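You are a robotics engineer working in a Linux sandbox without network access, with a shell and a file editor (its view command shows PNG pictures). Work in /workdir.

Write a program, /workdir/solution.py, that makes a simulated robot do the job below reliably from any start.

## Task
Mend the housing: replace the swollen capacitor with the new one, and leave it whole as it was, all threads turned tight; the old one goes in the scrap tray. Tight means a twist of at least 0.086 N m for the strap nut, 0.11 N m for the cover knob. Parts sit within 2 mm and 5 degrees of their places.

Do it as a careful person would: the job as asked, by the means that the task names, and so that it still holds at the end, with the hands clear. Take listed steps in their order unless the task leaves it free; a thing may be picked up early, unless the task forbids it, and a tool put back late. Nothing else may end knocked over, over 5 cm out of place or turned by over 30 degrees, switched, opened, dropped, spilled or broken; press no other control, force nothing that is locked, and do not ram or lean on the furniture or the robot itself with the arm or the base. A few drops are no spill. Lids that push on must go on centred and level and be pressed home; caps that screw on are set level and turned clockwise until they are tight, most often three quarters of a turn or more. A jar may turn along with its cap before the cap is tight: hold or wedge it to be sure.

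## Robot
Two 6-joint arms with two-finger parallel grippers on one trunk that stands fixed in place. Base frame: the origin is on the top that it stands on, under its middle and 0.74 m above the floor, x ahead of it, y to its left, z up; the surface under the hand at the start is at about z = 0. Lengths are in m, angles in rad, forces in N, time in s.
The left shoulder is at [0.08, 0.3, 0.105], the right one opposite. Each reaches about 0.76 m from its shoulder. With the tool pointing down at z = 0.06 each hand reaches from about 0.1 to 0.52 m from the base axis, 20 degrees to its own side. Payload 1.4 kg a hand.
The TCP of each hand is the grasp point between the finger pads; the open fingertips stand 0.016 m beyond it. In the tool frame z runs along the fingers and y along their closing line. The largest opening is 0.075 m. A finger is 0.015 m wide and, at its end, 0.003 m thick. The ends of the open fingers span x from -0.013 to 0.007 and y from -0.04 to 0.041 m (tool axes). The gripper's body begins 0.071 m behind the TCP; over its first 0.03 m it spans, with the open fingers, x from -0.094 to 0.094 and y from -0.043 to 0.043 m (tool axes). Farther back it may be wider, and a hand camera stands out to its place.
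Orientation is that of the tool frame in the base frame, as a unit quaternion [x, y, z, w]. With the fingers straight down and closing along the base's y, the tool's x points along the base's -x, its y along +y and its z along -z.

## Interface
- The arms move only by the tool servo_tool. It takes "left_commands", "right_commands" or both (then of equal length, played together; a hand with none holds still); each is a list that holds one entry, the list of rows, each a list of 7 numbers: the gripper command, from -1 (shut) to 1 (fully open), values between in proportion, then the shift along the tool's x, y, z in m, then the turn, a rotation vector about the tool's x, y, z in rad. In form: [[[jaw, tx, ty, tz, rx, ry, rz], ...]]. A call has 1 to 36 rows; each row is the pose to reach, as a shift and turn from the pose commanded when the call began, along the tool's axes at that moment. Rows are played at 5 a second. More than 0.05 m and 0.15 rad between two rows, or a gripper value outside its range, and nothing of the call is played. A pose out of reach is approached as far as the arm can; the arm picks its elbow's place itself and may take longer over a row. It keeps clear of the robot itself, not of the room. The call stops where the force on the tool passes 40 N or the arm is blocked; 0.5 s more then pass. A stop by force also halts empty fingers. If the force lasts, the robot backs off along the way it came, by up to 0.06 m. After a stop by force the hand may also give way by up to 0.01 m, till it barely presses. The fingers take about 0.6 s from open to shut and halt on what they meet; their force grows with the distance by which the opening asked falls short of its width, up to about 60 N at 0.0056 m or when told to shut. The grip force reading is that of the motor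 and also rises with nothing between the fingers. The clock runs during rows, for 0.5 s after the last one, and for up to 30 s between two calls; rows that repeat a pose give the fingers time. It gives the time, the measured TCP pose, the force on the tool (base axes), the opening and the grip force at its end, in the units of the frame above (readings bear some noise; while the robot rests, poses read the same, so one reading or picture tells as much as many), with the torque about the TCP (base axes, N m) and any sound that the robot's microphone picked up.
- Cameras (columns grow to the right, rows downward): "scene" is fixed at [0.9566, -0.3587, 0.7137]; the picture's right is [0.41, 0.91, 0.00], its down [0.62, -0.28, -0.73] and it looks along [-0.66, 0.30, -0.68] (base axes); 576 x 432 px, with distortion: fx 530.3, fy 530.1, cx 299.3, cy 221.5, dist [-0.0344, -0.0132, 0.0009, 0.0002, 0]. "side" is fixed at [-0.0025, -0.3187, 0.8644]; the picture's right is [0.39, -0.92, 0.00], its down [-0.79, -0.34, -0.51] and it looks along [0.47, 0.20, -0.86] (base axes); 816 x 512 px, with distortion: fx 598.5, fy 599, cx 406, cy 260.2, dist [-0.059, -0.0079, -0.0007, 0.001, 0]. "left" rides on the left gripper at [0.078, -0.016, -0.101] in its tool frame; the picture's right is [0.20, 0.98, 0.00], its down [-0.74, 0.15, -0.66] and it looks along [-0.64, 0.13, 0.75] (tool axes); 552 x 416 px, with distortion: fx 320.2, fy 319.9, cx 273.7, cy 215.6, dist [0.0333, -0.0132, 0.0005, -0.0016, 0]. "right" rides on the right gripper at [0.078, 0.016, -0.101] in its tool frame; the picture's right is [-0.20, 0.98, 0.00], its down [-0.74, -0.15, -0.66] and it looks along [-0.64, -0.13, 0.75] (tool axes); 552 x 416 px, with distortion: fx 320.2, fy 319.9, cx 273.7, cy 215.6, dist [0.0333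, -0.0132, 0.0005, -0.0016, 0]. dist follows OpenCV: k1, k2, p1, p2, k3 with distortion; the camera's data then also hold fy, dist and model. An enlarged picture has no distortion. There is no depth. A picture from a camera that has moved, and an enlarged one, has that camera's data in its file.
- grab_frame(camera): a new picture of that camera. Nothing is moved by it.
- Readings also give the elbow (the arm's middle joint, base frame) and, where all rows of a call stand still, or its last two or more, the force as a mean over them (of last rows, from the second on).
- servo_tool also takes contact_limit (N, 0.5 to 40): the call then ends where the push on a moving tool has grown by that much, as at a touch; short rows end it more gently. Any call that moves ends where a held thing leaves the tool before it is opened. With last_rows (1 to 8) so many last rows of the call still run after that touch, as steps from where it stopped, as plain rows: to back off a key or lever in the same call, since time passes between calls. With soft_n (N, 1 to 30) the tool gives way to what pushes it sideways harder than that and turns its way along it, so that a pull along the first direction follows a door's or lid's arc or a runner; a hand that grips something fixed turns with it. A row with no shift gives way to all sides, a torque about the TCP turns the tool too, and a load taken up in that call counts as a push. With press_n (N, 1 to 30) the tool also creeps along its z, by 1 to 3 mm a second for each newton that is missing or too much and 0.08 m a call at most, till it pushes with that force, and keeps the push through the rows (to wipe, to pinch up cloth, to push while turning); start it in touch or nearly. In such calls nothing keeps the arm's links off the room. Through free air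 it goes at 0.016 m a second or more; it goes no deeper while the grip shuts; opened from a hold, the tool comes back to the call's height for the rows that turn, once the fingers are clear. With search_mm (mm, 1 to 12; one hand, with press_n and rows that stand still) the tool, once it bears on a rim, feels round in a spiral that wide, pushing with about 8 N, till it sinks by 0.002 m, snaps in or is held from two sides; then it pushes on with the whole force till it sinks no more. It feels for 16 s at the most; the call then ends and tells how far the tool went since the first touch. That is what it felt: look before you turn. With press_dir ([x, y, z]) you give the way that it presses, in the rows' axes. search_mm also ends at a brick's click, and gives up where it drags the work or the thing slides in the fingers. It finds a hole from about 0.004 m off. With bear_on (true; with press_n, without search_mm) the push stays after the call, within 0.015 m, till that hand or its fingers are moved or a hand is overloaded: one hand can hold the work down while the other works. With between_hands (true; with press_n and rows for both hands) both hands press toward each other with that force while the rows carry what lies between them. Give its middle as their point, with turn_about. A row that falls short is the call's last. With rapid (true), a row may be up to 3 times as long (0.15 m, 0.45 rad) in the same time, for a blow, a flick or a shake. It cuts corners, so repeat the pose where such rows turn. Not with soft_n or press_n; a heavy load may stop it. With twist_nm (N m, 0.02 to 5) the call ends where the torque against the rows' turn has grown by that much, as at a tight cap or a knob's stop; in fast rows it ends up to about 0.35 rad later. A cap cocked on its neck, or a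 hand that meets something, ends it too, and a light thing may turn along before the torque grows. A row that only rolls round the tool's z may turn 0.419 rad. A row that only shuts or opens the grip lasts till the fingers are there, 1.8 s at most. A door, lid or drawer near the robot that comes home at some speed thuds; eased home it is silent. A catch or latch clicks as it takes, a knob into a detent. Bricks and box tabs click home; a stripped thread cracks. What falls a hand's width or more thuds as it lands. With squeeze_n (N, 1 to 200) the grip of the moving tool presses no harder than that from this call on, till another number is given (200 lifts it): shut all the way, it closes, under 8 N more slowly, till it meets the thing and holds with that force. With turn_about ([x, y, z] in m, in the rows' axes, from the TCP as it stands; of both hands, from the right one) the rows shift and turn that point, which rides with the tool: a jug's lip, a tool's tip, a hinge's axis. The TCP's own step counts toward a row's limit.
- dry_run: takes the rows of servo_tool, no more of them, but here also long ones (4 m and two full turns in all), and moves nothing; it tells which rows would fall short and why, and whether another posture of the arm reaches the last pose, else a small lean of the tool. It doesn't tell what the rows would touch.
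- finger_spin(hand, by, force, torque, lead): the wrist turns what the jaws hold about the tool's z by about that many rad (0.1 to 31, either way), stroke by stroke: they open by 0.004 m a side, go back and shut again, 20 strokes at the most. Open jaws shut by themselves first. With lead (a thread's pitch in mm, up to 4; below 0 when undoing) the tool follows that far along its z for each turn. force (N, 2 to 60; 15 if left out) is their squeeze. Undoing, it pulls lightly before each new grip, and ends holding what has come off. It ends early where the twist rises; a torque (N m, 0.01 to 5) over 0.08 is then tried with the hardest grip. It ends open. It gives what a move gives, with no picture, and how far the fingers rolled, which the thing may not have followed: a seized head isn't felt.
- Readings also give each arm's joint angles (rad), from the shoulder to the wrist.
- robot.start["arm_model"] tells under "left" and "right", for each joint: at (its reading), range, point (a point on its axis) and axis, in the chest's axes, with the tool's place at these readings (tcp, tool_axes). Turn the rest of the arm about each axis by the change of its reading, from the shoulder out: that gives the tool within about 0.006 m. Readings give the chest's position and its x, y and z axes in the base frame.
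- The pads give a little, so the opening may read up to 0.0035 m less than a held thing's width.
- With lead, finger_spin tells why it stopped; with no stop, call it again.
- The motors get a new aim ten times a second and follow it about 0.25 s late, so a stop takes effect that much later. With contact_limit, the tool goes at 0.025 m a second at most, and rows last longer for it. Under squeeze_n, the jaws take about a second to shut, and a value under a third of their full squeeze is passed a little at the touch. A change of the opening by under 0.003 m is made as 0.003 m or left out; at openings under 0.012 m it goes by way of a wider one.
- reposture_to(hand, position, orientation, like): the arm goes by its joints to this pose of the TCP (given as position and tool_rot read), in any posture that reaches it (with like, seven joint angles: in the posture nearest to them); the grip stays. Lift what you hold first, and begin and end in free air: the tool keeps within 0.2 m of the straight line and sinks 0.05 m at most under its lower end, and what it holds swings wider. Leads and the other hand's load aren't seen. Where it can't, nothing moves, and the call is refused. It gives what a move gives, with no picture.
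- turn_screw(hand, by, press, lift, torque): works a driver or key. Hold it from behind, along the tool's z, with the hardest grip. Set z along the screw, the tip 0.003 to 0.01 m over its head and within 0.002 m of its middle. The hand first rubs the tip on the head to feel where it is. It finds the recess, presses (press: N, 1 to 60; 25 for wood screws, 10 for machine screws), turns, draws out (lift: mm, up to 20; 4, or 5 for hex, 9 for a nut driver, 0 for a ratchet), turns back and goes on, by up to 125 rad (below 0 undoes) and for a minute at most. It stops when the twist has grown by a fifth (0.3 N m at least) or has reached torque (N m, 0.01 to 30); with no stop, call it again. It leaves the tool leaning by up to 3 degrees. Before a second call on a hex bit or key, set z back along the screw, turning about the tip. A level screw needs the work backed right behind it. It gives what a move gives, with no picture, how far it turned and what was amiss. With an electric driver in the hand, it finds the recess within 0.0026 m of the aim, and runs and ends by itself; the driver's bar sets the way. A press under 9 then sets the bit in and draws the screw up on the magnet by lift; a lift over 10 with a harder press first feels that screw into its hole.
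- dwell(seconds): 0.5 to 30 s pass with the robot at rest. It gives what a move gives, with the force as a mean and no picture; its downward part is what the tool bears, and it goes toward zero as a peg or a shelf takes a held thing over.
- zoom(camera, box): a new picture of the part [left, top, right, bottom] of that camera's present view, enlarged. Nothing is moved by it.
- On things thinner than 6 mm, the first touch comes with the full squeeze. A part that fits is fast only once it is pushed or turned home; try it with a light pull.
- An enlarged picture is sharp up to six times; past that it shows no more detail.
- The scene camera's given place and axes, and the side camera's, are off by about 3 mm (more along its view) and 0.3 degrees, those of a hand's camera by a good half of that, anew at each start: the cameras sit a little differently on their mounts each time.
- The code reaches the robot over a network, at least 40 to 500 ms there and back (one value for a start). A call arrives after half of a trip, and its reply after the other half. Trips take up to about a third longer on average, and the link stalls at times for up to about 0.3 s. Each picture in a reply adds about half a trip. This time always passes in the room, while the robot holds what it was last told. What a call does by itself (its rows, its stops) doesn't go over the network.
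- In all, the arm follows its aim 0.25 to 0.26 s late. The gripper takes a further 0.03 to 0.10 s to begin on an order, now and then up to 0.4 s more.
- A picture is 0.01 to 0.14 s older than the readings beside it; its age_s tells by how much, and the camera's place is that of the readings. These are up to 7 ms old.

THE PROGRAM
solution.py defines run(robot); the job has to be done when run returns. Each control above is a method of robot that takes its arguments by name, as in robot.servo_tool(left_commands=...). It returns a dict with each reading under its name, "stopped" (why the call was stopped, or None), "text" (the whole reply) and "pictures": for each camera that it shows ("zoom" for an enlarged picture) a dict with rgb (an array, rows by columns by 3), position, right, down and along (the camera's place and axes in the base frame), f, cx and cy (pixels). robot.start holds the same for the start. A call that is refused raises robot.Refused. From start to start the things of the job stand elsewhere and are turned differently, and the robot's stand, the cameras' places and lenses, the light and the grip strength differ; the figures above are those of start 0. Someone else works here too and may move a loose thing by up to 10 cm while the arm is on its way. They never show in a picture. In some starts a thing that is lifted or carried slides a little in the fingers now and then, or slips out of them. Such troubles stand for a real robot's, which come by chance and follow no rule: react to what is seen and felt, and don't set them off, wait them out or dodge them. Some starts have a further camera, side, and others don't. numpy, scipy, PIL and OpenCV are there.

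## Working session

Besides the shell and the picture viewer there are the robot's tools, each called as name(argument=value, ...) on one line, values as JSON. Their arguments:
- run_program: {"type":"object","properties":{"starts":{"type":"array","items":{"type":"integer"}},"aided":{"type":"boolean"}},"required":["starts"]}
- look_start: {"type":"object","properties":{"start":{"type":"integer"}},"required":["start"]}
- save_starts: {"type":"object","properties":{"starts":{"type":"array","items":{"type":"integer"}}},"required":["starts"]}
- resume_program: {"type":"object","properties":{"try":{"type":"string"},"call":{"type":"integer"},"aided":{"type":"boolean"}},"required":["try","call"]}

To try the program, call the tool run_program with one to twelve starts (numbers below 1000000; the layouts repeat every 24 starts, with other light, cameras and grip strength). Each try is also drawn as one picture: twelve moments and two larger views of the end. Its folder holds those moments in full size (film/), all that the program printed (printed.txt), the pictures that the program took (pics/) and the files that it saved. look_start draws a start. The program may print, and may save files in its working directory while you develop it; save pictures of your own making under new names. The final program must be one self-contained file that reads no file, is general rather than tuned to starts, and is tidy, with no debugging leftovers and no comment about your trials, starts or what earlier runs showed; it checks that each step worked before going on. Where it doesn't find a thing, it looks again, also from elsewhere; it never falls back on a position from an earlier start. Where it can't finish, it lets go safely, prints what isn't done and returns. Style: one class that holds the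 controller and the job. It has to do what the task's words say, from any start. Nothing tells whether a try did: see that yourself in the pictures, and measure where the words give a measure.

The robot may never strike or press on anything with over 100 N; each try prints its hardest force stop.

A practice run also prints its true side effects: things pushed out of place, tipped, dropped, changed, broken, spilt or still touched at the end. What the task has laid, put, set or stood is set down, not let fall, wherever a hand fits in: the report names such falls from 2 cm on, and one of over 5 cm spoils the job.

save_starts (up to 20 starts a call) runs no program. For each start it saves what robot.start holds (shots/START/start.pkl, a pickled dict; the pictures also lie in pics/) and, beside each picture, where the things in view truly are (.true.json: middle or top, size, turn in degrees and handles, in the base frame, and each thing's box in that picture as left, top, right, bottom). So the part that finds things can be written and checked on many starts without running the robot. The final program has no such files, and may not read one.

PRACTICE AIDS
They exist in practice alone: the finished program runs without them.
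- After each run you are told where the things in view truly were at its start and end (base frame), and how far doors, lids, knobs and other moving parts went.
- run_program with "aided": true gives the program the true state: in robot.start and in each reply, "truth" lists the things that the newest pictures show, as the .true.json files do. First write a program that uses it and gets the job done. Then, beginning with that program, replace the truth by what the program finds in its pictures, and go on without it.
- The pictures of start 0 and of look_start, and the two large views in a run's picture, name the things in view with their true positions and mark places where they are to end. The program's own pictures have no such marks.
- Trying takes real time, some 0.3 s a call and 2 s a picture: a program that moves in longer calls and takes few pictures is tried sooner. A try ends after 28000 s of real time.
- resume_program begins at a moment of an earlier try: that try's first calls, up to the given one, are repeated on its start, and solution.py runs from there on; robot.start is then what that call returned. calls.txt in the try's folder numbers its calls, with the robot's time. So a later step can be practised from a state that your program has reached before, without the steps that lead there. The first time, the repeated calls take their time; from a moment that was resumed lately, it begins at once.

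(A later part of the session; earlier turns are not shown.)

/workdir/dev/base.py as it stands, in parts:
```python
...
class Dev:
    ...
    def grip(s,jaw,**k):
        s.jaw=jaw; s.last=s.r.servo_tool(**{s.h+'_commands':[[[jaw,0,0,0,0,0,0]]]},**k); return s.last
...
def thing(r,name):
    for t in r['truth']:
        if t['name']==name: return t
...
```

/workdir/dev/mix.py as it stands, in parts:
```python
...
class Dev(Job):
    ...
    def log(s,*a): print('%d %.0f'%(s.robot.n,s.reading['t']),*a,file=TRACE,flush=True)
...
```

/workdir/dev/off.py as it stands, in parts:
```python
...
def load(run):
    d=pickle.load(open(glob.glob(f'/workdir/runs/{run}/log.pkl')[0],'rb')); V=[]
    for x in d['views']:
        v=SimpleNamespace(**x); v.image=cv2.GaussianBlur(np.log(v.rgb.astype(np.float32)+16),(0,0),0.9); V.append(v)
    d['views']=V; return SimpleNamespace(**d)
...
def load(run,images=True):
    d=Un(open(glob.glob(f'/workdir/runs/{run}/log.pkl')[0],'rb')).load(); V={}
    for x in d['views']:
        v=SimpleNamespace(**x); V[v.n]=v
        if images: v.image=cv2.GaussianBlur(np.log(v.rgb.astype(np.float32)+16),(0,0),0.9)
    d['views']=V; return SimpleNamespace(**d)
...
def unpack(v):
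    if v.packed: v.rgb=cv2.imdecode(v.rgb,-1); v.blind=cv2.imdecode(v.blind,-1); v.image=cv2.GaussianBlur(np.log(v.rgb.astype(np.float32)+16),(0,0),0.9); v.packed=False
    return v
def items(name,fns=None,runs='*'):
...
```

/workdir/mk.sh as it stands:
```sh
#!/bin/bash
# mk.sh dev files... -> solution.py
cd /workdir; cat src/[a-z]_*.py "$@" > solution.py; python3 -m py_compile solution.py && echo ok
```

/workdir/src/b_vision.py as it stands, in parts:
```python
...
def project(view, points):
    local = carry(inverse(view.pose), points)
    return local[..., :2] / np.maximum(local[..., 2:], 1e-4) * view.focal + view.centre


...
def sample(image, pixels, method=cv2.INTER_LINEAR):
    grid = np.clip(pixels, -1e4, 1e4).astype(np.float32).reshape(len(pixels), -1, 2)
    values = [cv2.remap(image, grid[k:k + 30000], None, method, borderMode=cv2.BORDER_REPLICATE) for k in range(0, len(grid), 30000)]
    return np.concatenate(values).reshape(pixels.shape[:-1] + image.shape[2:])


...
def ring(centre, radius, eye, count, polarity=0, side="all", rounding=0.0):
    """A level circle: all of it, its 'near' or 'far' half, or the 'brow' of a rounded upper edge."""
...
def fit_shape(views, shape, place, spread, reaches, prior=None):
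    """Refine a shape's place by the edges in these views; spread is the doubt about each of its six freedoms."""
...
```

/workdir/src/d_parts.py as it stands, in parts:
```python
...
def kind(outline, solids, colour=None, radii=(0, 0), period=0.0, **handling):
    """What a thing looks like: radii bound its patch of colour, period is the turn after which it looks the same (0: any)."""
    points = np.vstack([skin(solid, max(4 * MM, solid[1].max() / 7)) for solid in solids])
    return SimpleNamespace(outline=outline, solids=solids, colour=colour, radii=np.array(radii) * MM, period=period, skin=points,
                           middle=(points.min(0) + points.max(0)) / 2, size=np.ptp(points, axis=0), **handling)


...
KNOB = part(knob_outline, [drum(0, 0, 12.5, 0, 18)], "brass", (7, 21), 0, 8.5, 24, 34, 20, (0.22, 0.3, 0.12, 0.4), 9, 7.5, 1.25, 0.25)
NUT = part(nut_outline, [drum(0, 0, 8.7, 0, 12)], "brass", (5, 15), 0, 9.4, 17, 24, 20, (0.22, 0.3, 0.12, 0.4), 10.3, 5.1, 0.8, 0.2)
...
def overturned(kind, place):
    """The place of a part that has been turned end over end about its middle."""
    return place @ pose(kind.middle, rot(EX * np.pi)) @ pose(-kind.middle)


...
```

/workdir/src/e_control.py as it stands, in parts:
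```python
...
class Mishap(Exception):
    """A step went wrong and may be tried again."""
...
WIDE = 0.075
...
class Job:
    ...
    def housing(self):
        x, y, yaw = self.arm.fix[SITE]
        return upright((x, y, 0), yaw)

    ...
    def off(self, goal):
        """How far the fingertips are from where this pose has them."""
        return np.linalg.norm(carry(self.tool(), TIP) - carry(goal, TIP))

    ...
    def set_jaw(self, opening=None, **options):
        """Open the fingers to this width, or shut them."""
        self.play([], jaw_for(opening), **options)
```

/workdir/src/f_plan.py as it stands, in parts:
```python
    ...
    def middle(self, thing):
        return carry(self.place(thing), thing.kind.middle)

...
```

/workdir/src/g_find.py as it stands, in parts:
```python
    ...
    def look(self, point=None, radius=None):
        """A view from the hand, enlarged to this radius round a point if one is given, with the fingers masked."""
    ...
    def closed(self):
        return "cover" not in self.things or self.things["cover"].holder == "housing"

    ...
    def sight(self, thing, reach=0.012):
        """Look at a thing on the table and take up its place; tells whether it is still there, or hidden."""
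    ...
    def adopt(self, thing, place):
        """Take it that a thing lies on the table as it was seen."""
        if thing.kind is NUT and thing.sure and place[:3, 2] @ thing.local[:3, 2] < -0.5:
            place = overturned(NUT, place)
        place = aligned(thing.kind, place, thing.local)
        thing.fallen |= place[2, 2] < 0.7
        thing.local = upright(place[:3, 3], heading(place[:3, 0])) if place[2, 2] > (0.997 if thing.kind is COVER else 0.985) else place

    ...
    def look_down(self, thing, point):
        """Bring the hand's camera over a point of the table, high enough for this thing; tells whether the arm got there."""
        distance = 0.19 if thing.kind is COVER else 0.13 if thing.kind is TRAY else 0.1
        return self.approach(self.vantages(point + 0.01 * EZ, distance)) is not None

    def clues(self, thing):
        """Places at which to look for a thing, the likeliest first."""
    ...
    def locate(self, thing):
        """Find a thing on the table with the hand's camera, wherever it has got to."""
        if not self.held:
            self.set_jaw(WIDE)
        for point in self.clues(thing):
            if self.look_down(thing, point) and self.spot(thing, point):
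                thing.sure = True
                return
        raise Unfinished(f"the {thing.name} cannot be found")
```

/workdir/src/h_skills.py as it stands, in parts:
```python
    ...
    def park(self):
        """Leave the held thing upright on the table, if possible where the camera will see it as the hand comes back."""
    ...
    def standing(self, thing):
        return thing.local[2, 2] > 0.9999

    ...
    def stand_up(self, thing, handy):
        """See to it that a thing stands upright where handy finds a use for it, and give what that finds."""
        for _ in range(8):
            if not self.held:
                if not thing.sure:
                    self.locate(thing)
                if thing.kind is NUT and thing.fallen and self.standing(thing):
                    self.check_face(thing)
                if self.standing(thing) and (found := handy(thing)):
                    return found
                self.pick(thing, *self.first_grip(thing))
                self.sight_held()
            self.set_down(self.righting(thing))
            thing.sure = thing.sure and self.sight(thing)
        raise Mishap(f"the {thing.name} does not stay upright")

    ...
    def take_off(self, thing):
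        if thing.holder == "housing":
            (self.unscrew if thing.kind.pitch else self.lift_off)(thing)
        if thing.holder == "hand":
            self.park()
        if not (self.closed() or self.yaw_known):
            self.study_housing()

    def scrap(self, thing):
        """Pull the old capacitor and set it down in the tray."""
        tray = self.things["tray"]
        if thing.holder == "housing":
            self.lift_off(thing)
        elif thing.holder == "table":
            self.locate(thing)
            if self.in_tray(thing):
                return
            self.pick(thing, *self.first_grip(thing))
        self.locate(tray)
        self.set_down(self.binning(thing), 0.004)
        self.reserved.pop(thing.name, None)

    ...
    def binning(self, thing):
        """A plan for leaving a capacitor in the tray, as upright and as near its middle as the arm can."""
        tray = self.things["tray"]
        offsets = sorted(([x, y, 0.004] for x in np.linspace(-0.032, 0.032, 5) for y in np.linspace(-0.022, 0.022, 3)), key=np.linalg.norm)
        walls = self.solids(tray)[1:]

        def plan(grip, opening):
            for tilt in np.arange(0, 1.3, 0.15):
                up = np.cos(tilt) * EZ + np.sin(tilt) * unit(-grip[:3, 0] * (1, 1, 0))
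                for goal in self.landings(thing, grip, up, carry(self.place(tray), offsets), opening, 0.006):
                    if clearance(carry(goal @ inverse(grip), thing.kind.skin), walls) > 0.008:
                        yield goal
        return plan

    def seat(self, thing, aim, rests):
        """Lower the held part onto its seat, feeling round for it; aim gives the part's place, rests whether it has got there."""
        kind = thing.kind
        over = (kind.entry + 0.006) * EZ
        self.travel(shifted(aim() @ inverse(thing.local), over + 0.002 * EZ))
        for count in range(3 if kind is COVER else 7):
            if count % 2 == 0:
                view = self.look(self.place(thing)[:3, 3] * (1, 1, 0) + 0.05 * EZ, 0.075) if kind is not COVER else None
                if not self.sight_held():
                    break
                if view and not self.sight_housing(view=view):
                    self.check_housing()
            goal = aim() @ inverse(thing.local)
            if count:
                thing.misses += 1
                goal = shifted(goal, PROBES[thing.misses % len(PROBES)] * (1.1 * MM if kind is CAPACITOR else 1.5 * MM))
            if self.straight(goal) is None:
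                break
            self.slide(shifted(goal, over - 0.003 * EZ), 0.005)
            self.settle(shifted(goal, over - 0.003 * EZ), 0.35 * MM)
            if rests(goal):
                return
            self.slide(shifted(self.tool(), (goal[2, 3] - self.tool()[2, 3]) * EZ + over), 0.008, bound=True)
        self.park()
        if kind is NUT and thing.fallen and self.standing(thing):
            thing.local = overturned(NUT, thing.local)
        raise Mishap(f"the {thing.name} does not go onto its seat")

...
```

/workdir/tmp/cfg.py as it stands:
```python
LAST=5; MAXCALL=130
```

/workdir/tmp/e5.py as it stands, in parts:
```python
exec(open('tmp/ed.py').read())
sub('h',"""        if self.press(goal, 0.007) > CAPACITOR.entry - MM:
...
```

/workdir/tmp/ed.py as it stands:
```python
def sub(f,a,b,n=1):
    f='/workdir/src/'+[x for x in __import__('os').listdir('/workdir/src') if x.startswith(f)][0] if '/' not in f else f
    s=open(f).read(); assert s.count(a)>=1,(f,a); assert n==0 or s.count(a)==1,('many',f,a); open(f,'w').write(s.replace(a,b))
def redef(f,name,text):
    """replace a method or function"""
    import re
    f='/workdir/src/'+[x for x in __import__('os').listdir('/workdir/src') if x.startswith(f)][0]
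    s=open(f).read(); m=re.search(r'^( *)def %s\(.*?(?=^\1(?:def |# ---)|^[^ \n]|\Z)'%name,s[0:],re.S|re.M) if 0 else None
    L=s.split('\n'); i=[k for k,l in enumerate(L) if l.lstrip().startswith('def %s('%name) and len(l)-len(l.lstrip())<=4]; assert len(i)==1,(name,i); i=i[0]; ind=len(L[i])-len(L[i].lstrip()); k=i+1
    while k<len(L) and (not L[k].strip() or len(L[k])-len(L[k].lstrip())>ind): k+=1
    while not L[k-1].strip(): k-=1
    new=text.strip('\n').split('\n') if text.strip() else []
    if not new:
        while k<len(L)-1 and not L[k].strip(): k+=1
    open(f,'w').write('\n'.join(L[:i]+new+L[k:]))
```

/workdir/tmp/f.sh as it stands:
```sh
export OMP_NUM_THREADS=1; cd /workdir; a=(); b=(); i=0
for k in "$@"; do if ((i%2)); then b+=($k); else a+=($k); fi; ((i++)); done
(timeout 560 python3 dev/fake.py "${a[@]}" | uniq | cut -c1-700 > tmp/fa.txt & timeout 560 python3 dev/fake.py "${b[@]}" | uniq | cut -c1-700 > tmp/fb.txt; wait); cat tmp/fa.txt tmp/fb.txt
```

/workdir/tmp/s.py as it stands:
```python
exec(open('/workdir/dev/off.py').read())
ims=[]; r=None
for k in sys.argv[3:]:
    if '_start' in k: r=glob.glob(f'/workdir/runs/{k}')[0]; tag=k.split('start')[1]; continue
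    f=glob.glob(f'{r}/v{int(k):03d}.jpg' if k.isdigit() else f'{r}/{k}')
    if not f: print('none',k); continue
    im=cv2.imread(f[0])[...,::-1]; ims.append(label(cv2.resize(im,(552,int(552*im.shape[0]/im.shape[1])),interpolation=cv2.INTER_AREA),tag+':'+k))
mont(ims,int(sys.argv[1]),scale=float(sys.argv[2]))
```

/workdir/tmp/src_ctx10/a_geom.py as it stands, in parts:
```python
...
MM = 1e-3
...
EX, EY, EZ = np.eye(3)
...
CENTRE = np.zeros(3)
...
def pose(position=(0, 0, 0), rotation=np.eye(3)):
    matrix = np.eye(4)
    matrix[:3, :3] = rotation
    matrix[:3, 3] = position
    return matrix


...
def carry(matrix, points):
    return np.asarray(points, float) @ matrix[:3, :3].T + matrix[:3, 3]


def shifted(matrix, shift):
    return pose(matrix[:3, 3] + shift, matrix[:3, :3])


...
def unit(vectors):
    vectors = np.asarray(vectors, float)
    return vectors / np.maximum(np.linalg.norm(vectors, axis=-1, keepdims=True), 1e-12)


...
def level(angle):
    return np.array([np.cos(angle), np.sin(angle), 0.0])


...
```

View /workdir/tmp/a.png

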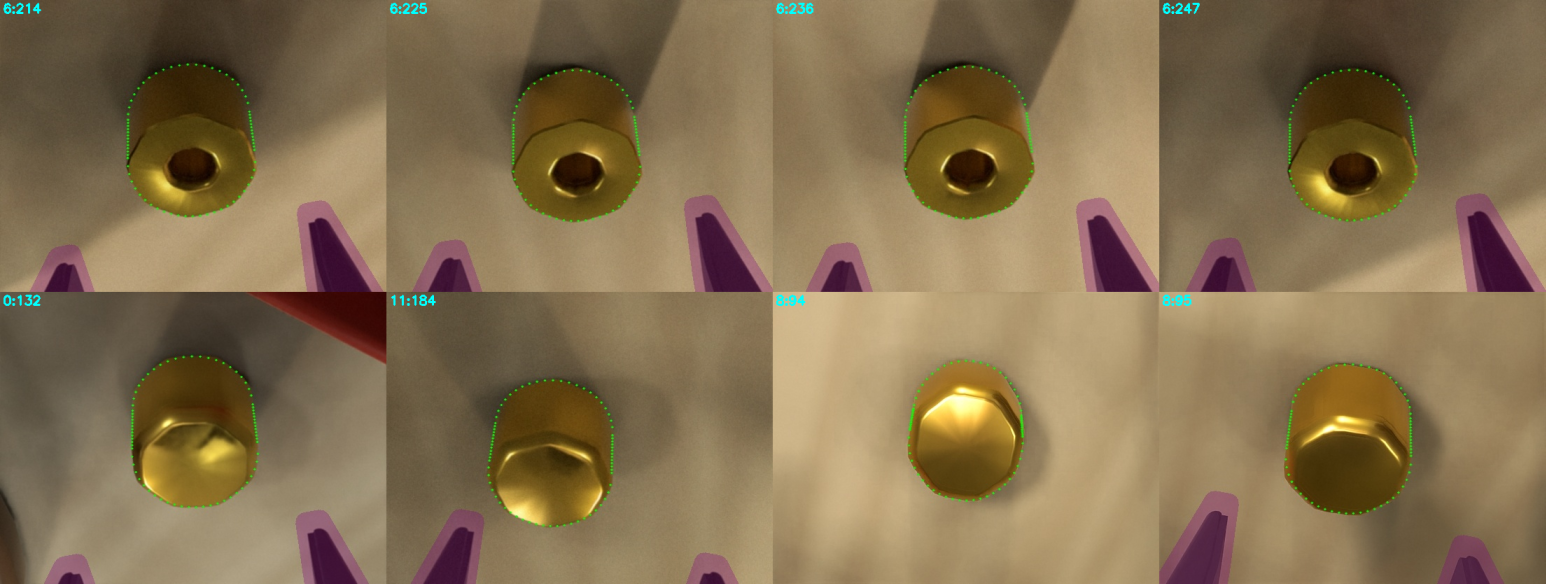

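```bash
cd /workdir; cat > tmp/k1.py <<'E'
exec(open('/workdir/dev/off.py').read())
def face(view, kind, place, radii):
    pts = np.array([[radius * level(turn) for radius in radii * MM] for turn in np.arange(64) * np.pi / 32])
    return sample(view.image, project(view, pts + carry(place, kind.middle) + kind.middle)).mean((1, 2))
for run in sorted(glob.glob('/workdir/runs/04[0-2]*'))+sorted(glob.glob('/workdir/runs/03[3-9]*')):
    if not glob.glob(run+'/log.pkl'): continue
    try: d=load(run.split('/')[-1],False)
    except Exception as e: continue
    out=[]
    for s in d.sights:
        if s.name=='knob' and s.fn in('sight','make_out','check_face') and abs(s.after[2,2])>.99:
            v=unpack(d.views[s.v]); 
            if not hasattr(v,'pose'): continue
            a=face(v,KNOB,s.after,np.linspace(0.5,2.6,4)); b=face(v,KNOB,s.after,np.linspace(6,9,4))
            t=[x for n,x in v.truth.items() if 'knob' in n]
            out.append('%d:%.2f%s'%(s.v,np.median(b-a),'*' if t and t[0].get('tilt',0)>90 else ''))
    if out: print(run[-11:],' '.join(out))
E
python3 tmp/k1.py
```

```text
40_start104 88:-0.02 89:0.01
40_start109 88:-0.01 89:-0.06
40_start115 84:0.02 88:0.16 89:-0.10 90:-0.30
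40_start116 96:0.11 97:0.07
40_start119 85:-0.04 86:-0.10
040_start73 86:-0.06 89:0.01 90:-0.01 91:-0.03
41_start103 82:-0.05 83:-0.29
41_start121 100:0.14 101:-0.03
41_start122 90:0.15 91:0.02
41_start124 86:0.23 87:0.05
41_start125 86:-0.07 87:-0.02 90:0.36 91:-0.02 94:0.03 95:-0.06 96:-0.01
41_start126 100:0.05 101:0.18
41_start127 106:0.06 107:-0.36
41_start128 82:0.02 83:0.02
041_start99 102:0.00 103:-0.02
/042_start0 132:-0.01 133:0.15
042_start11 184:0.09 185:0.15
/042_start6 120:0.03* 121:0.19* 122:-0.15* 125:0.61* 126:0.87* 127:0.95* 137:0.95* 138:0.55* 148:0.89* 149:0.88* 159:0.89* 160:0.93* 170:0.95* 171:0.54* 181:0.97* 182:0.66* 192:0.87* 193:0.94* 203:0.90* 204:0.58* 214:0.93* 215:0.58* 225:0.87* 226:0.88* 236:0.80* 237:0.88* 247:0.93* 248:0.63*
/042_start8 94:0.07 95:0.03 96:0.01
033_start72 76:-0.03 77:0.20
033_start73 154:-0.06 157:0.02 158:0.11 159:-0.01
033_start77 88:-0.07 89:-0.06
033_start83 96:0.07 97:0.10
033_start91 84:-0.11 85:-0.27
38_start108 80:-0.17 81:-0.22
38_start116 80:0.12 82:0.12 84:0.10 90:0.08 91:-0.00 93:0.10 95:0.09 98:0.20 99:-0.01 101:0.17 103:0.13 105:0.07 111:0.16 112:-0.00 114:0.10 116:0.10 119:0.15 120:-0.00 122:0.15 124:0.11 127:0.17 128:-0.01 130:0.15 132:0.12 135:0.13 136:0.13 138:0.11 144:0.13 145:-0.00 147:0.13 149:0.11 152:0.18 153:-0.00 155:0.14 157:0.09 160:0.17 161:-0.00
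038_start73 90:0.10 91:-0.02
038_start80 79:0.40 80:-0.01 83:-0.06 84:0.38 85:-0.01 88:-0.06 89:0.44 90:0.00 93:-0.08 94:0.20 95:-0.01 98:-0.07 99:0.33 100:-0.01 103:-0.08 104:0.30 105:0.00 108:-0.07 109:0.03 110:0.00 113:-0.07 114:0.50 115:0.00
038_start98 87:-0.05 88:-0.16
```

```bash
cd /workdir; sed -i 's/np.median(b-a)/np.percentile(b-a,20)/' tmp/k1.py; python3 tmp/k1.py | grep -E "start(6|125|80|116|124) " | cut -c1-400; sed -n '/DROP knob/,+14p' runs/042_start6/trace.txt | cut -c1-140;  python3 tmp/s.py 4 0.7 042_start6 120 121 122 125
```

```text
40_start116 96:0.01 97:-0.22
41_start124 86:-0.01 87:-0.20
41_start125 86:-0.13 87:-0.08 90:-0.02 91:-0.06 94:-0.30 95:-0.11 96:-0.09
/042_start6 120:-0.24* 121:0.10* 122:-0.24* 125:0.46* 126:0.74* 127:0.78* 137:0.73* 138:0.37* 148:0.79* 149:0.81* 159:0.73* 160:0.75* 170:0.69* 171:0.37* 181:0.76* 182:0.55* 192:0.71* 193:0.75* 203:0.72* 204:0.40* 214:0.75* 215:0.42* 225:0.72* 226:0.77* 236:0.66* 237:0.73* 247:0.75* 248:0.52*
38_start116 80:-0.02 82:-0.02 84:-0.02 90:0.01 91:-0.03 93:0.01 95:-0.01 98:0.05 99:-0.03 101:0.05 103:0.03 105:-0.01 111:0.02 112:-0.02 114:0.00 116:0.02 119:0.06 120:-0.03 122:0.01 124:0.02 127:0.06 128:-0.03 130:0.02 132:0.00 135:-0.00 136:-0.00 138:0.01 144:-0.00 145:-0.03 147:0.01 149:0.03 152:0.07 153:-0.03 155:0.00 157:-0.01 160:0.03 161:-0.03
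038_start80 79:0.09 80:-0.03 83:-0.26 84:0.04 85:-0.05 88:-0.27 89:-0.01 90:-0.01 93:-0.28 94:0.07 95:-0.02 98:-0.26 99:0.04 100:-0.04 103:-0.28 104:-0.01 105:-0.01 108:-0.28 109:-0.05 110:-0.02 113:-0.26 114:0.01 115:-0.01
212 358  DROP knob [297.  -78.3 128.9]
214 362 !! Mishap the knob slipped out of the fingers @ take_off>park>set_down>approach>play>set_jaw>play>play>command>command
214 362 == STEP 6 take the cover off real 315
214 362   reach_into
217 365   sight_housing  housing d[ 0.1 -0.1  0. ] r[0.  0.  0.1] sup 0.96 n102 v36 err[-5. -5. -1.] mis 1
221 369   press 0 -> -0.7 off [-0.1 -0.8] F [1.3 0.7 1.9] reach_into
223 371  grasp cover lean 17 r 334
224 372    gap 26.3/28.0
228 379   sight_held  cover d[ 0.4 -0.1  0.1] r[-0.1 -0.   0.1] sup 0.74 n135 v37
230 382   press 4 -> -0.6 off [-0.8 -0.8] F [ 0.  -0.7  8.1] <genexpr>
230 382  release cover table [ 273.4 -291.5   -0.9] tilt 0
236 388   sight_housing  housing d[0. 0. 0.] r[ 0.   0.  36.2] sup 0.86 n432 v38 err[-5. -5. -1.] mis 1
238 393   sight_housing  housing d[0.4 0.3 0. ] r[ 0.   0.  -0.2] sup 0.84 n452 v39 err[-4. -4. -1.] mis 4
240 397   sight_housing  housing d[ 0.1 -0.4  0. ] r[0.  0.  0.4] sup 0.81 n461 v40 err[-4. -5. -1.] mis 3
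242 400   sight_housing  housing d[-0.2  0.3  0. ] r[ 0.   0.  -0.3] sup 0.86 n442 v41 err[-4. -4. -1.] mis 1
```

View /workdir/tmp/a.png

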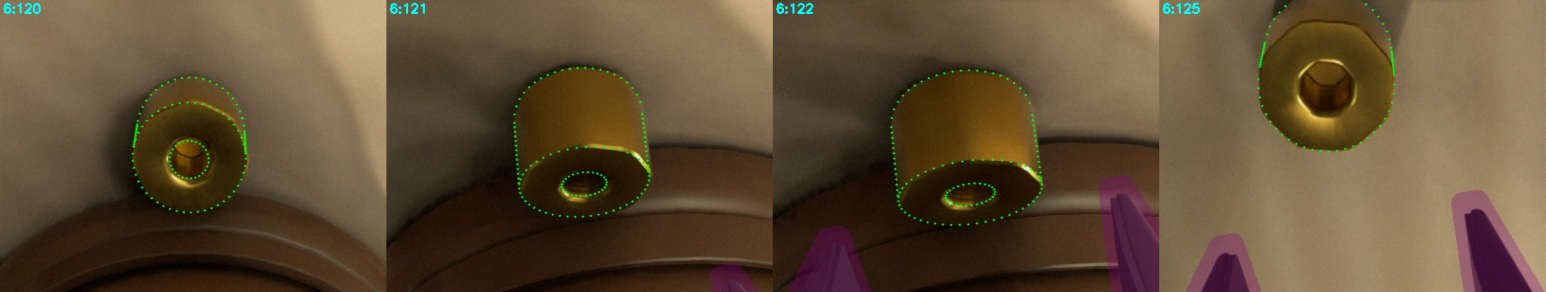

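```bash
cd /workdir; sed -n '/^def measure_edges/,/^def recognise/p' src/b_vision.py; cat > tmp/k1.py <<'E'
exec(open('/workdir/dev/off.py').read())
def rings(view, kind, place):
    pts = np.array([[radius * level(turn) for radius in np.linspace(2.5,6.5,17) * MM] for turn in np.arange(64) * np.pi / 32])
    sh=sample(view.image, project(view, pts + carry(place, kind.middle) + kind.middle)).mean(2)
    return np.percentile(np.abs(np.diff(sh,2,axis=1)).sum(1),30), np.percentile(np.ptp(sh,axis=1),25)
for run in sorted(glob.glob('/workdir/runs/04[0-2]*'))+sorted(glob.glob('/workdir/runs/03[3-9]*')):
    if not glob.glob(run+'/log.pkl'): continue
    try: d=load(run.split('/')[-1],False)
    except Exception as e: continue
    out=[]
    for s in d.sights:
        if s.name=='knob' and s.fn in('sight','make_out','check_face') and abs(s.after[2,2])>.99:
            v=unpack(d.views[s.v]); 
            if not hasattr(v,'pose'): continue
            t=[x for n,x in v.truth.items() if 'knob' in n]
            out.append((*rings(v,KNOB,s.after),t[0].get('tilt',0)>90 if t else 0))
    if out:
        o=np.array(out)
        for f in (0,1):
            x=o[o[:,2]==f]
            if len(x): print(run[-11:],f,len(x),x.min(0)[:2],x.max(0)[:2])
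E
python3 tmp/k1.py
```

```text
def measure_edges(view, shape, place, reach):
    """For each point of the shape, how far the nearest clear edge lies (m), and how a nudge of the shape changes that."""
    points, pixels, normals, polarity = trace(view, shape, place)
    if len(points) < 3:
        return np.zeros((0, 6)), np.zeros(0), np.zeros(0), np.zeros(0)
    local = carry(inverse(view.pose), points)
    grain = local[:, 2] / view.focal[0]
    steps = np.arange(-1, 1.001, 1 / np.ceil(max(2.5, reach / np.median(grain)) * 1.5))
    span = np.maximum(2.5, reach / grain)
    line = pixels[:, None] + (steps * span[:, None])[..., None] * normals[:, None]
    sideways = normals[:, None, ::-1] * (1, -1)
    profile = sum(sample(view.image, line + k * sideways, cv2.INTER_CUBIC) for k in (-2, -0.7, 0.7, 2)) / 4
    spacing = span * (steps[1] - steps[0])
    strength = edge_strength(np.gradient(profile, axis=1) / spacing[:, None, None], polarity[:, None])
    left, middle, right = strength[:, :-2], strength[:, 1:-1], strength[:, 2:]
    crests = np.where((middle >= left) & (middle > right), middle * (1 - 0.4 * steps[1:-1] ** 2), 0)
    rows, best = np.arange(len(points)), crests.argmax(1)
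    left, middle, right = left[rows, best], middle[rows, best], right[rows, best]
    fine = np.clip(0.5 * (left - right) / np.minimum(left - 2 * middle + right, -1e-9), -0.5, 0.5)
    gaps = (steps[best + 1] * span + fine * spacing) * grain
    rates = np.c_[normals, -(normals * local[:, :2]).sum(1) / local[:, 2]] @ view.pose[:3, :3].T
    rates = np.c_[rates, np.cross(points - place[:3, 3], rates)]
    return rates, gaps, np.clip((crests[rows, best] - 0.15) / 0.3, 0, 1), grain


def fit_shape(views, shape, place, spread, reaches, prior=None):
    """Refine a shape's place by the edges in these views; spread is the doubt about each of its six freedoms."""
    prior = place if prior is None else prior
    stiffness = np.diag(1 / np.square(spread))
    information, support, count = np.zeros((6, 6)), 0.0, 0
    for reach in reaches:
        rates, gaps, clarity, grain = map(np.concatenate, zip(*(measure_edges(view, shape, place, reach) for view in views)))
        count = len(gaps)
        if count < 6:
            break
        noise = np.hypot(np.hypot(0.4 * grain, 0.08 * MM), reach / 12)
        step = np.zeros(6)
        for tolerance in (8, 4, 2.5, 2, 2):
            agreement = 1 / (1 + ((gaps - rates @ step) / (tolerance * noise)) ** 2) ** 2
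            weighted = rates.T * (clarity * agreement / noise ** 2) / 4
            information = weighted @ rates
            step = np.linalg.solve(information + stiffness, weighted @ gaps + stiffness @ difference(prior, place))
        place = nudged(place, step)
        support = (clarity * (np.abs(gaps - rates @ step) < 3 * noise)).mean()
    return SimpleNamespace(place=place, information=information, support=support, count=count)


def shift_scores(view, shape, place, shifts, blur=1.0):
    """How well the shape's outline meets edges when it is moved in the picture by each of these pixel shifts."""
    _, pixels, normals, polarity = trace(view, shape, place)
    if len(pixels) < 6:
        return np.zeros(len(shifts))
    cache = view.__dict__.setdefault("slopes", {})
    if blur not in cache:
        soft = cv2.GaussianBlur(view.image, (0, 0), blur)
        cache[blur] = [cv2.Sobel(soft, cv2.CV_32F, dx, 1 - dx) * np.float32(np.hypot(1, blur) / 8) for dx in (1, 0)]
    moved = pixels[:, None] + shifts
    slopes = sum(sample(part, moved) * normals[:, k, None, None].astype(np.float32) for k, part in enumerate(cache[blur]))
    return edge_strength(slopes, polarity[:, None]).sum(0) / (len(pixels) + 10)


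def slide_shape(view, shape, place, reach, count=12):
    """Slide a shape across the line of sight to where its outline meets the most edges; gives place and score."""
    grain = carry(inverse(view.pose), place[:3, 3])[2] / view.focal[0]
    steps = np.linspace(-1, 1, 2 * count + 1) * reach / grain
    shifts = np.stack(np.meshgrid(steps, steps), -1).reshape(-1, 2)
    scores = shift_scores(view, shape, place, shifts, max(1.0, round(0.5 * (steps[1] - steps[0]))))
    return shifted(place, view.pose[:3, :2] @ shifts[scores.argmax()] * grain), scores.max()


def track(view, shape, place, reach, spread):
    """The best fit of a shape that lies within reach of this place."""
    reaches = np.array([2.5, 1.5, 1, 0.7]) * MM
    starts = [place] + [slide_shape(view, shape, place, share * reach)[0] for share in (1, 0.5)]
    return max((fit_shape([view], shape, start, spread, reaches, place) for start in starts), key=lambda fit: fit.support)


def recognise(view, shape, places, reach, spread, reaches, most=6):
40_start104 0 2 [0.24 0.06] [0.29 0.08]
40_start109 0 2 [0.18 0.06] [0.3  0.07]
40_start115 0 4 [0.03 0.01] [0.09 0.2 ]
40_start116 0 2 [0.22 0.09] [0.3  0.09]
40_start119 0 2 [0.11 0.05] [0.12 0.07]
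040_start73 0 4 [0.05 0.02] [0.22 0.07]
41_start103 0 2 [0.16 0.09] [0.17 0.18]
41_start121 0 2 [0.14 0.1 ] [0.14 0.11]
41_start122 0 2 [0.05 0.06] [0.08 0.12]
41_start124 0 2 [0.24 0.11] [0.32 0.13]
41_start125 0 7 [0.06 0.02] [0.24 0.11]
41_start126 0 2 [0.13 0.06] [0.16 0.15]
41_start127 0 2 [0.09 0.16] [0.1  0.22]
41_start128 0 2 [0.16 0.05] [0.24 0.06]
041_start99 0 2 [0.24 0.05] [0.25 0.07]
/042_start0 0 2 [0.08 0.07] [0.11 0.11]
042_start11 0 2 [0.16 0.1 ] [0.18 0.12]
/042_start6 1 28 [0.44 0.22] [1.13 0.86]
/042_start8 0 3 [0.07 0.04] [0.13 0.08]
033_start72 0 2 [0.13 0.09] [0.19 0.14]
033_start73 0 4 [0.05 0.03] [0.24 0.08]
033_start77 0 2 [0.2  0.07] [0.25 0.07]
033_start83 0 2 [0.1  0.08] [0.11 0.1 ]
033_start91 0 2 [0.07 0.1 ] [0.07 0.18]
38_start108 0 2 [0.09 0.06] [0.09 0.07]
38_start116 0 37 [0.14 0.03] [0.22 0.09]
038_start73 0 2 [0.12 0.1 ] [0.19 0.11]
038_start80 0 23 [0.09 0.03] [0.24 0.15]
038_start98 0 2 [0.05 0.13] [0.05 0.17]
```

```bash
cd /workdir; python3 - <<'E'
s=open('tmp/k1.py').read()
a=s.index('def rings'); b=s.index('for run')
s=s[:a]+'''def rings(view, kind, place):
    top=pose(carry(place, kind.middle) + kind.middle)
    f=[fit_shape([view], lambda eye: ring(CENTRE, r*MM, eye, 28), top, np.r_[MM,MM,MM,1e-3,1e-3,1e-3], np.array([1.5,1,.7])*MM).support for r in (4.2,4.8)]
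    return f
'''+s[b:]
s=s.replace("if len(x): print(run[-11:],f,len(x),x.min(0)[:2],x.max(0)[:2])","if len(x) and (f or x.max(0)[:2].max()>.1): print(run[-11:],f,len(x),x.min(0)[:2],x.max(0)[:2],x[:4,:2].ravel() if f else '')")
open('tmp/k1.py','w').write(s)
E
python3 tmp/k1.py
```

```text
40_start104 0 2 [0.29 0.23] [0.38 0.33] 
40_start109 0 2 [0.21 0.23] [0.32 0.35] 
40_start115 0 4 [0. 0.] [0.2  0.22] 
40_start116 0 2 [0.3  0.19] [0.35 0.32] 
40_start119 0 2 [0.09 0.11] [0.23 0.19] 
040_start73 0 4 [0. 0.] [0.21 0.24] 
41_start103 0 2 [0.22 0.23] [0.32 0.41] 
41_start121 0 2 [0.21 0.2 ] [0.25 0.24] 
41_start122 0 2 [0.17 0.16] [0.36 0.31] 
41_start124 0 2 [0.51 0.46] [0.53 0.48] 
41_start125 0 7 [0. 0.] [0.28 0.36] 
41_start126 0 2 [0.26 0.27] [0.36 0.45] 
41_start127 0 2 [0.2  0.23] [0.42 0.41] 
41_start128 0 2 [0.16 0.16] [0.22 0.26] 
041_start99 0 2 [0.32 0.29] [0.45 0.42] 
/042_start0 0 2 [0.08 0.19] [0.27 0.19] 
042_start11 0 2 [0.31 0.33] [0.34 0.37] 
/042_start6 1 28 [0.56 0.53] [0.9 1. ] [0.8  0.82 0.85 0.74 0.87 0.76 0.75 0.86]
/042_start8 0 3 [0.04 0.04] [0.11 0.09] 
033_start72 0 2 [0.21 0.16] [0.38 0.3 ] 
033_start73 0 4 [0. 0.] [0.26 0.33] 
033_start77 0 2 [0.23 0.28] [0.36 0.31] 
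033_start83 0 2 [0.21 0.2 ] [0.27 0.31] 
033_start91 0 2 [0.15 0.14] [0.21 0.23] 
38_start108 0 2 [0.22 0.25] [0.22 0.27] 
38_start116 0 37 [0.05 0.06] [0.38 0.4 ] 
038_start73 0 2 [0.2 0.2] [0.24 0.21] 
038_start80 0 23 [0.01 0.  ] [0.41 0.36] 
038_start98 0 2 [0.22 0.25] [0.32 0.26] 
```

```bash
cd /workdir; cat > tmp/e1.py <<'E'
exec(open('tmp/ed.py').read())
redef('d','streaks','''
def shows_underside(view, kind, place):
    """Whether a standing nut or the knob is upside down: a nut's underside has rays round the hole, and the knob's has the bore."""
    top = carry(place, kind.middle) + kind.middle
    if kind is KNOB:
        spread, reaches = np.r_[[MM] * 3, [1e-3] * 3], np.array([1.5, 1, 0.7]) * MM
        return fit_shape([view], lambda eye: ring(CENTRE, 4.5 * MM, eye, 28), pose(top), spread, reaches).support > 0.6
    face = np.array([[radius * level(turn) for radius in np.linspace(4.4, 6.8, 4) * MM] for turn in np.arange(64) * np.pi / 32])
    shades = sample(view.image, project(view, face + top)).mean((1, 2))
    return np.linalg.norm(np.fft.rfft(shades)[5:20]) / 32 > 0.04
''')
redef('g','check_face','''
    def check_face(self, thing):
        """Look from above at a nut or the knob that has fallen, to see which way up it stands."""
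        if self.look_down(thing, thing.local[:3, 3]) and self.sight(thing) and self.standing(thing):
            if shows_underside(self.look(self.middle(thing), thing.kind.size.max() + 0.003), thing.kind, thing.local):
                thing.local = overturned(thing.kind, thing.local)

    def check_seat(self, thing):
        """See whether a part that has slipped over its seat has dropped back onto it."""
        home, kind = self.home(thing), thing.kind
        if np.linalg.norm((thing.local - home)[:2, 3]) < 0.01:
            thing.local = shifted(home, kind.rest * EZ)
            if self.look_down(thing, home[:3, 3]) and self.sight(thing) and self.standing(thing):
                if np.linalg.norm((thing.local - home)[:3, 3] * (1, 1, 0.3)) < 0.005:
                    thing.holder, thing.local, thing.raised, thing.sure = "housing", thing.seat, kind.rest, True
                    raise Mishap(f"the {thing.name} has dropped back onto its seat")
''')
sub('g','''        if thing.kind is NUT and thing.sure and place[:3, 2] @ thing.local[:3, 2] < -0.5:
            place = overturned(NUT, place)''','''        if thing.kind.pitch and thing.sure and place[:3, 2] @ thing.local[:3, 2] < -0.5:
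            place = overturned(thing.kind, place)''')
sub('g','''            self.set_jaw(WIDE)
        for point in self.clues(thing):''','''            self.set_jaw(WIDE)
        if thing.fallen:
            self.check_seat(thing)
        for point in self.clues(thing):''')
sub('h','if thing.kind is NUT and thing.fallen and self.standing(thing):','if thing.kind.pitch and thing.fallen and self.standing(thing):')
sub('h','''        if kind is NUT and thing.fallen and self.standing(thing):
            thing.local = overturned(NUT, thing.local)''','''        if kind.pitch and thing.fallen and self.standing(thing):
            thing.local = overturned(kind, thing.local)''')
sub('h','''            self.park()
        if not (self.closed()''','''            self.park()
        elif thing.fallen:
            self.stand_up(thing, self.out_of_the_way)
        if not (self.closed()''')
sub('h','''    def scrap(self, thing):''','''    def out_of_the_way(self, thing):
        return np.linalg.norm((self.middle(thing) - self.housing()[:3, 3])[:2]) > 0.078 + thing.kind.size[0] / 2

    def scrap(self, thing):''')
sub('h','''            for tilt in np.arange(0, 1.3, 0.15):
                up = np.cos(tilt) * EZ + np.sin(tilt) * unit(-grip[:3, 0] * (1, 1, 0))
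''','''            face = min(np.vstack([np.eye(3), -np.eye(3)]), key=lambda axis: axis @ grip[:3, 2])
            for tilt in np.r_[np.arange(0, 1.3, 0.15), -0.2, -0.4, -0.6]:
                up = np.cos(tilt) * face + np.sin(tilt) * unit(np.cross(face, np.cross(face, grip[:3, 0])))
''')
sub('h','as upright and as near its middle as the arm can.','as squarely on one of its faces and as near the middle as the arm can.')
E
python3 tmp/e1.py; ./mk.sh; bash tmp/f.sh 0 1 8 11 3 6
```

```text
ok
0 r OK | sim 964 calls 402 cpu 38 | [r607 l51 ro30 s39 o54] new>r248 ob:0.22/3.0 kno>r358 cov>r346  1:0.22/3.5 nut>r277  2:0.22/3.5 nut>r251 str>r363 old>r264
8 l OK | sim 949 calls 384 cpu 47 | [r203 l56 ro-45 s41 o54] new>r234 ob:0.22/3.7 kno>r409 cov>r418  1:0.30/3.1 nut>r323  2:0.22/3.1 nut>r237 str>r364 old>r553L17
3 l OK | sim 996 calls 415 cpu 52 | [r148 l0 ro79 s90 o54] new>r252L90 [r235 l51 ro-60 s39 o54] new>r241 ob:0.12/3.7 kno>r276 cov>r348  1:0.22/3.1 nut>r361  2:0.22/3.1 nut>r315 str>r240 old>r644L34
1 l OK | sim 1004 calls 423 cpu 47 | [r241 l0 ro-91 s90 o54] new>r252L90 [r234 l51 ro-60 s39 o54] new>r241 ob:0.22/3.3 kno>r357 cov>r241  1:0.22/3.1 nut>r339  2:0.22/3.1 nut>r290 str>r422 old>r603L26
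11 l OK | sim 1044 calls 450 cpu 75 | [r544 l28 ro1 s118 o54] new>r247L114 [r237 l16 ro27 s102 o53] new>r255L99 [r239 l4 ro119 s94 o53] new>r265L96 [r237 l56 ro28 s40 o54] new>r249 ob:0.22/3.3 kno>r357 cov>r244  1:0.22/3.1 nut>r275  2:0.22/3.1 nut>r374 str>r216 old>r208
6 r OK | sim 1105 calls 498 cpu 73 | [r706 l58 ro8 s143 o67] new>r475L111 [r467 l14 ro18 s100 o53] new>r450L95 [r423 l56 ro-35 s39 o54] new>r246 ob:0.22/3.7 kno>r351 cov>r415  1:0.22/2.0 nut>r310  2:0.22/2.2 nut>r277 str>r222 old>r197
```

```bash
cd /workdir; for r in runs/03[3-9]* runs/04[0134]*; do n=$(grep -h "slipped" $r/printed.txt 2>/dev/null | sed 's/.*the \(.*\) slipped.*/\1/' | tr '\n' ','); d=$(grep -c DROP $r/trace.txt 2>/dev/null); echo -n "$(basename $r | sed 's/_start/:/')[$n]$([ "${d:-0}" != 0 ] && echo D) "; done; echo; cat tmp/p8.py
```

```text
033:72[] 033:73[] 033:77[] 033:80[] 033:83[] 033:91[] 034:83[] 035:72[] 036:80[] 037:80[] 038:108[] 038:116[] 038:73[] 038:80[] 038:98[] 038:99[] 040:103[] 040:104[] 040:109[] 040:115[] 040:116[] 040:119[] 040:73[] 040:99[] 041:103[] 041:121[] 041:122[] 041:123[nut 2,nut 2,nut 2,nut 2,] 041:124[] 041:125[knob,] 041:126[] 041:127[] 041:128[] 041:99[] 043:129[new capacitor,cover,] 043:130[] 043:131[] 043:132[] 043:133[] 043:134[] 043:135[] 043:136[] 043:137[] 043:138[] 044:131[] 044:132[] 
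exec(open('/workdir/tmp/p2.py').read().split("if __name__=='__main__' and")[0])
rng=np.random.default_rng(int(sys.argv[1])); name=sys.argv[2]
for k in range(int(sys.argv[3])):
    run=rng.choice(['041_start121','041_start122','041_start124','041_start125','041_start126','041_start127','041_start128','042_start11','041_start99']); j=job(run,7); t=j.things[name]; t.holder='table'; t.sure=True
    others=j.obstacles(t); tilt=rng.choice(eval(sys.argv[4])); was=j.middle(t)*(1,1,0)
    for tries in range(9999):
        R=rot(EZ*rng.uniform(0,7))@rot(EX*tilt*DEG); sp=was+rng.uniform(0,.13)*level(rng.uniform(0,7))
        t.local=resting(t.kind,R,sp)
        if clearance(carry(t.local,t.kind.skin),others)>0 and j.bare[np.linalg.norm(j.cells-sp,axis=1).argmin()]: break
    print(run,'tilt',tilt,'r %.0f'%(j.reach(sp)*1e3),flush=True)
    try: cycle(j,t,5)
    except Mishap as e: print('  FAIL',e)
```

```bash
cd /workdir; echo "MAXCALL=2500" > tmp/cfg.py; ./mk.sh dev/mix.py tmp/cfg.py
```

```text
ok
```

run_program(starts=[129,131,132], aided=true)

```text
start 129: the program ran to its end; ended at 1279 s after 659 calls; force stops 0; side effects: none; picture: runs/046_start129/film.png
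truly, at the start (base frame, m): brown switch housing middle [0.336, 0.225, 0.049], turned 160.0 degrees; housing cover middle [0.336, 0.225, 0.052], turned 160.0 degrees; new capacitor middle [0.139, 0.101, 0.021], turned 104.0 degrees; cover knob middle [0.336, 0.225, 0.097], turned 160.0 degrees; scrap top [0.649, 0.079, 0.004], turned 167.0 degrees; switch housing leaflet middle [0.488, -0.138, 0.133], turned 174.0 degrees; scrap tray middle [0.649, 0.079, 0.015], turned 167.0 degrees; spares board middle [0.143, 0.064, 0.01], turned -165.0 degrees; upper motor cover middle [0.625, -0.07, -0.181], turned 180.0 degrees
truly, at the end (base frame, m): brown switch housing middle [0.336, 0.225, 0.049], turned 161.0 degrees; capacitor strap middle [0.345, 0.255, 0.062], turned 160.0 degrees; housing cover middle [0.335, 0.225, 0.052], turned 161.0 degrees; new capacitor middle [0.346, 0.254, 0.037], turned -20.0 degrees; strap nut middle [0.375, 0.244, 0.064], turned -107.0 degrees; cover knob middle [0.336, 0.225, 0.097], turned -64.0 degrees; swollen capacitor middle [0.648, 0.079, 0.014], turned -111.0 degrees; scrap top [0.649, 0.079, 0.004], turned 167.0 degrees; switch housing leaflet middle [0.488, -0.138, 0.133], turned 174.0 degrees; spares board middle [0.143, 0.064, 0.01], turned -165.0 degrees; scrap tray middle [0.649, 0.079, 0.015], turned 167.0 degrees; upper motor cover middle [0.625, -0.07, -0.181], turned 180.0 degrees
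Trying again: a move was cut short: stopped in row 1 (left hand): the held thing left the tool; the commanded pose is now the measured one.
Trying again: the new capacitor is not where it was.
Trying again: the new capacitor lies otherwise than it seemed.
Trying again: the nut 1 is not where it was.
The capacitor is replaced and the housing is closed and tight.

start 131: the program ran to its end; ended at 1342 s after 749 calls; force stops 0; side effects: none; picture: runs/046_start131/film.png
truly, at the start (base frame, m): brown switch housing middle [0.22, -0.014, 0.049], turned -82.0 degrees; housing cover middle [0.22, -0.014, 0.052], turned -82.0 degrees; new capacitor middle [0.278, -0.196, 0.021], turned 25.0 degrees; cover knob middle [0.22, -0.014, 0.097], turned -82.0 degrees; scrap top [0.248, 0.389, 0.004], turned -89.0 degrees; scrap tray middle [0.248, 0.389, 0.015], turned -89.0 degrees; spares board middle [0.232, -0.196, 0.01], turned -93.0 degrees; switch housing leaflet middle [0.445, 0.042, 0.133], turned -85.0 degrees; motor cover board middle [0.37, 0.36, -0.198], turned -90.0 degrees; teal t-shirt middle [0.26, -0.621, 0.002], its own corners (two of the hem, then the upper outer ends) [[0.078, -0.881, 0.002], [0.442, -0.881, 0.003], [0.534, -0.494, 0.003], [-0.014, -0.494, 0.003]], the middle of its top edge [0.26, -0.397, 0.002], 100% lying open; rotor ring middle [0.37, 0.476, -0.19], turned -90.0 degrees
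truly, at the end (base frame, m): brown switch housing middle [0.219, -0.014, 0.049], turned -83.0 degrees; capacitor strap middle [0.188, -0.017, 0.062], turned -82.0 degrees; housing cover middle [0.219, -0.014, 0.052], turned -82.0 degrees; new capacitor middle [0.188, -0.018, 0.037], turned -82.0 degrees; strap nut middle [0.184, 0.013, 0.064], turned -27.0 degrees; strap nut middle [0.192, -0.048, 0.064], turned -83.0 degrees; cover knob middle [0.219, -0.014, 0.097], turned -43.0 degrees; swollen capacitor middle [0.246, 0.387, 0.023], turned -65.0 degrees; scrap top [0.248, 0.389, 0.004], turned -89.0 degrees; switch housing leaflet middle [0.445, 0.042, 0.133], turned -85.0 degrees; spares board middle [0.232, -0.196, 0.01], turned -93.0 degrees; scrap tray middle [0.248, 0.389, 0.015], turned -89.0 degrees; teal t-shirt middle [0.26, -0.621, 0.002], its own corners (two of the hem, then the upper outer ends) [[0.078, -0.881, 0.002], [0.442, -0.881, 0.003], [0.534, -0.494, 0.003], [-0.014, -0.494, 0.003]], the middle of its top edge [0.26, -0.397, 0.002], 100% lying open
Trying again: the nut 2 slipped out of the fingers.
The capacitor is replaced and the housing is closed and tight.

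start 132: the program ran to its end; ended at 1287 s after 624 calls; force stops 0; side effects: none; picture: runs/046_start132/film.png
truly, at the start (base frame, m): brown switch housing middle [0.197, 0.032, 0.049], turned -123.0 degrees; housing cover middle [0.197, 0.032, 0.052], turned -123.0 degrees; new capacitor middle [0.267, -0.219, 0.021], turned 130.0 degrees; cover knob middle [0.197, 0.032, 0.097], turned -123.0 degrees; scrap top [0.241, 0.364, 0.004], turned -79.0 degrees; scrap tray middle [0.241, 0.364, 0.015], turned -79.0 degrees; switch housing leaflet middle [0.438, 0.112, 0.133], turned -92.0 degrees; spares board middle [0.227, -0.203, 0.01], turned -105.0 degrees; teal t-shirt middle [0.26, -0.621, 0.002], its own corners (two of the hem, then the upper outer ends) [[0.078, -0.881, 0.002], [0.442, -0.881, 0.003], [0.534, -0.494, 0.003], [-0.014, -0.494, 0.003]], the middle of its top edge [0.26, -0.397, 0.002], 100% lying open
truly, at the end (base frame, m): brown switch housing middle [0.197, 0.033, 0.049], turned -123.0 degrees; housing cover middle [0.196, 0.033, 0.052], turned -130.0 degrees; new capacitor middle [0.171, 0.05, 0.037], turned 57.0 degrees; cover knob middle [0.197, 0.033, 0.097], turned 6.0 degrees; swollen capacitor middle [0.236, 0.363, 0.023], turned -69.0 degrees; scrap top [0.241, 0.364, 0.004], turned -79.0 degrees; switch housing leaflet middle [0.438, 0.112, 0.133], turned -92.0 degrees; spares board middle [0.227, -0.203, 0.01], turned -105.0 degrees; scrap tray middle [0.241, 0.364, 0.015], turned -79.0 degrees; teal t-shirt middle [0.26, -0.621, 0.002], its own corners (two of the hem, then the upper outer ends) [[0.078, -0.881, 0.002], [0.442, -0.881, 0.003], [0.534, -0.494, 0.003], [-0.014, -0.494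, 0.003]], the middle of its top edge [0.26, -0.397, 0.002], 100% lying open
The capacitor is replaced and the housing is closed and tight.
```

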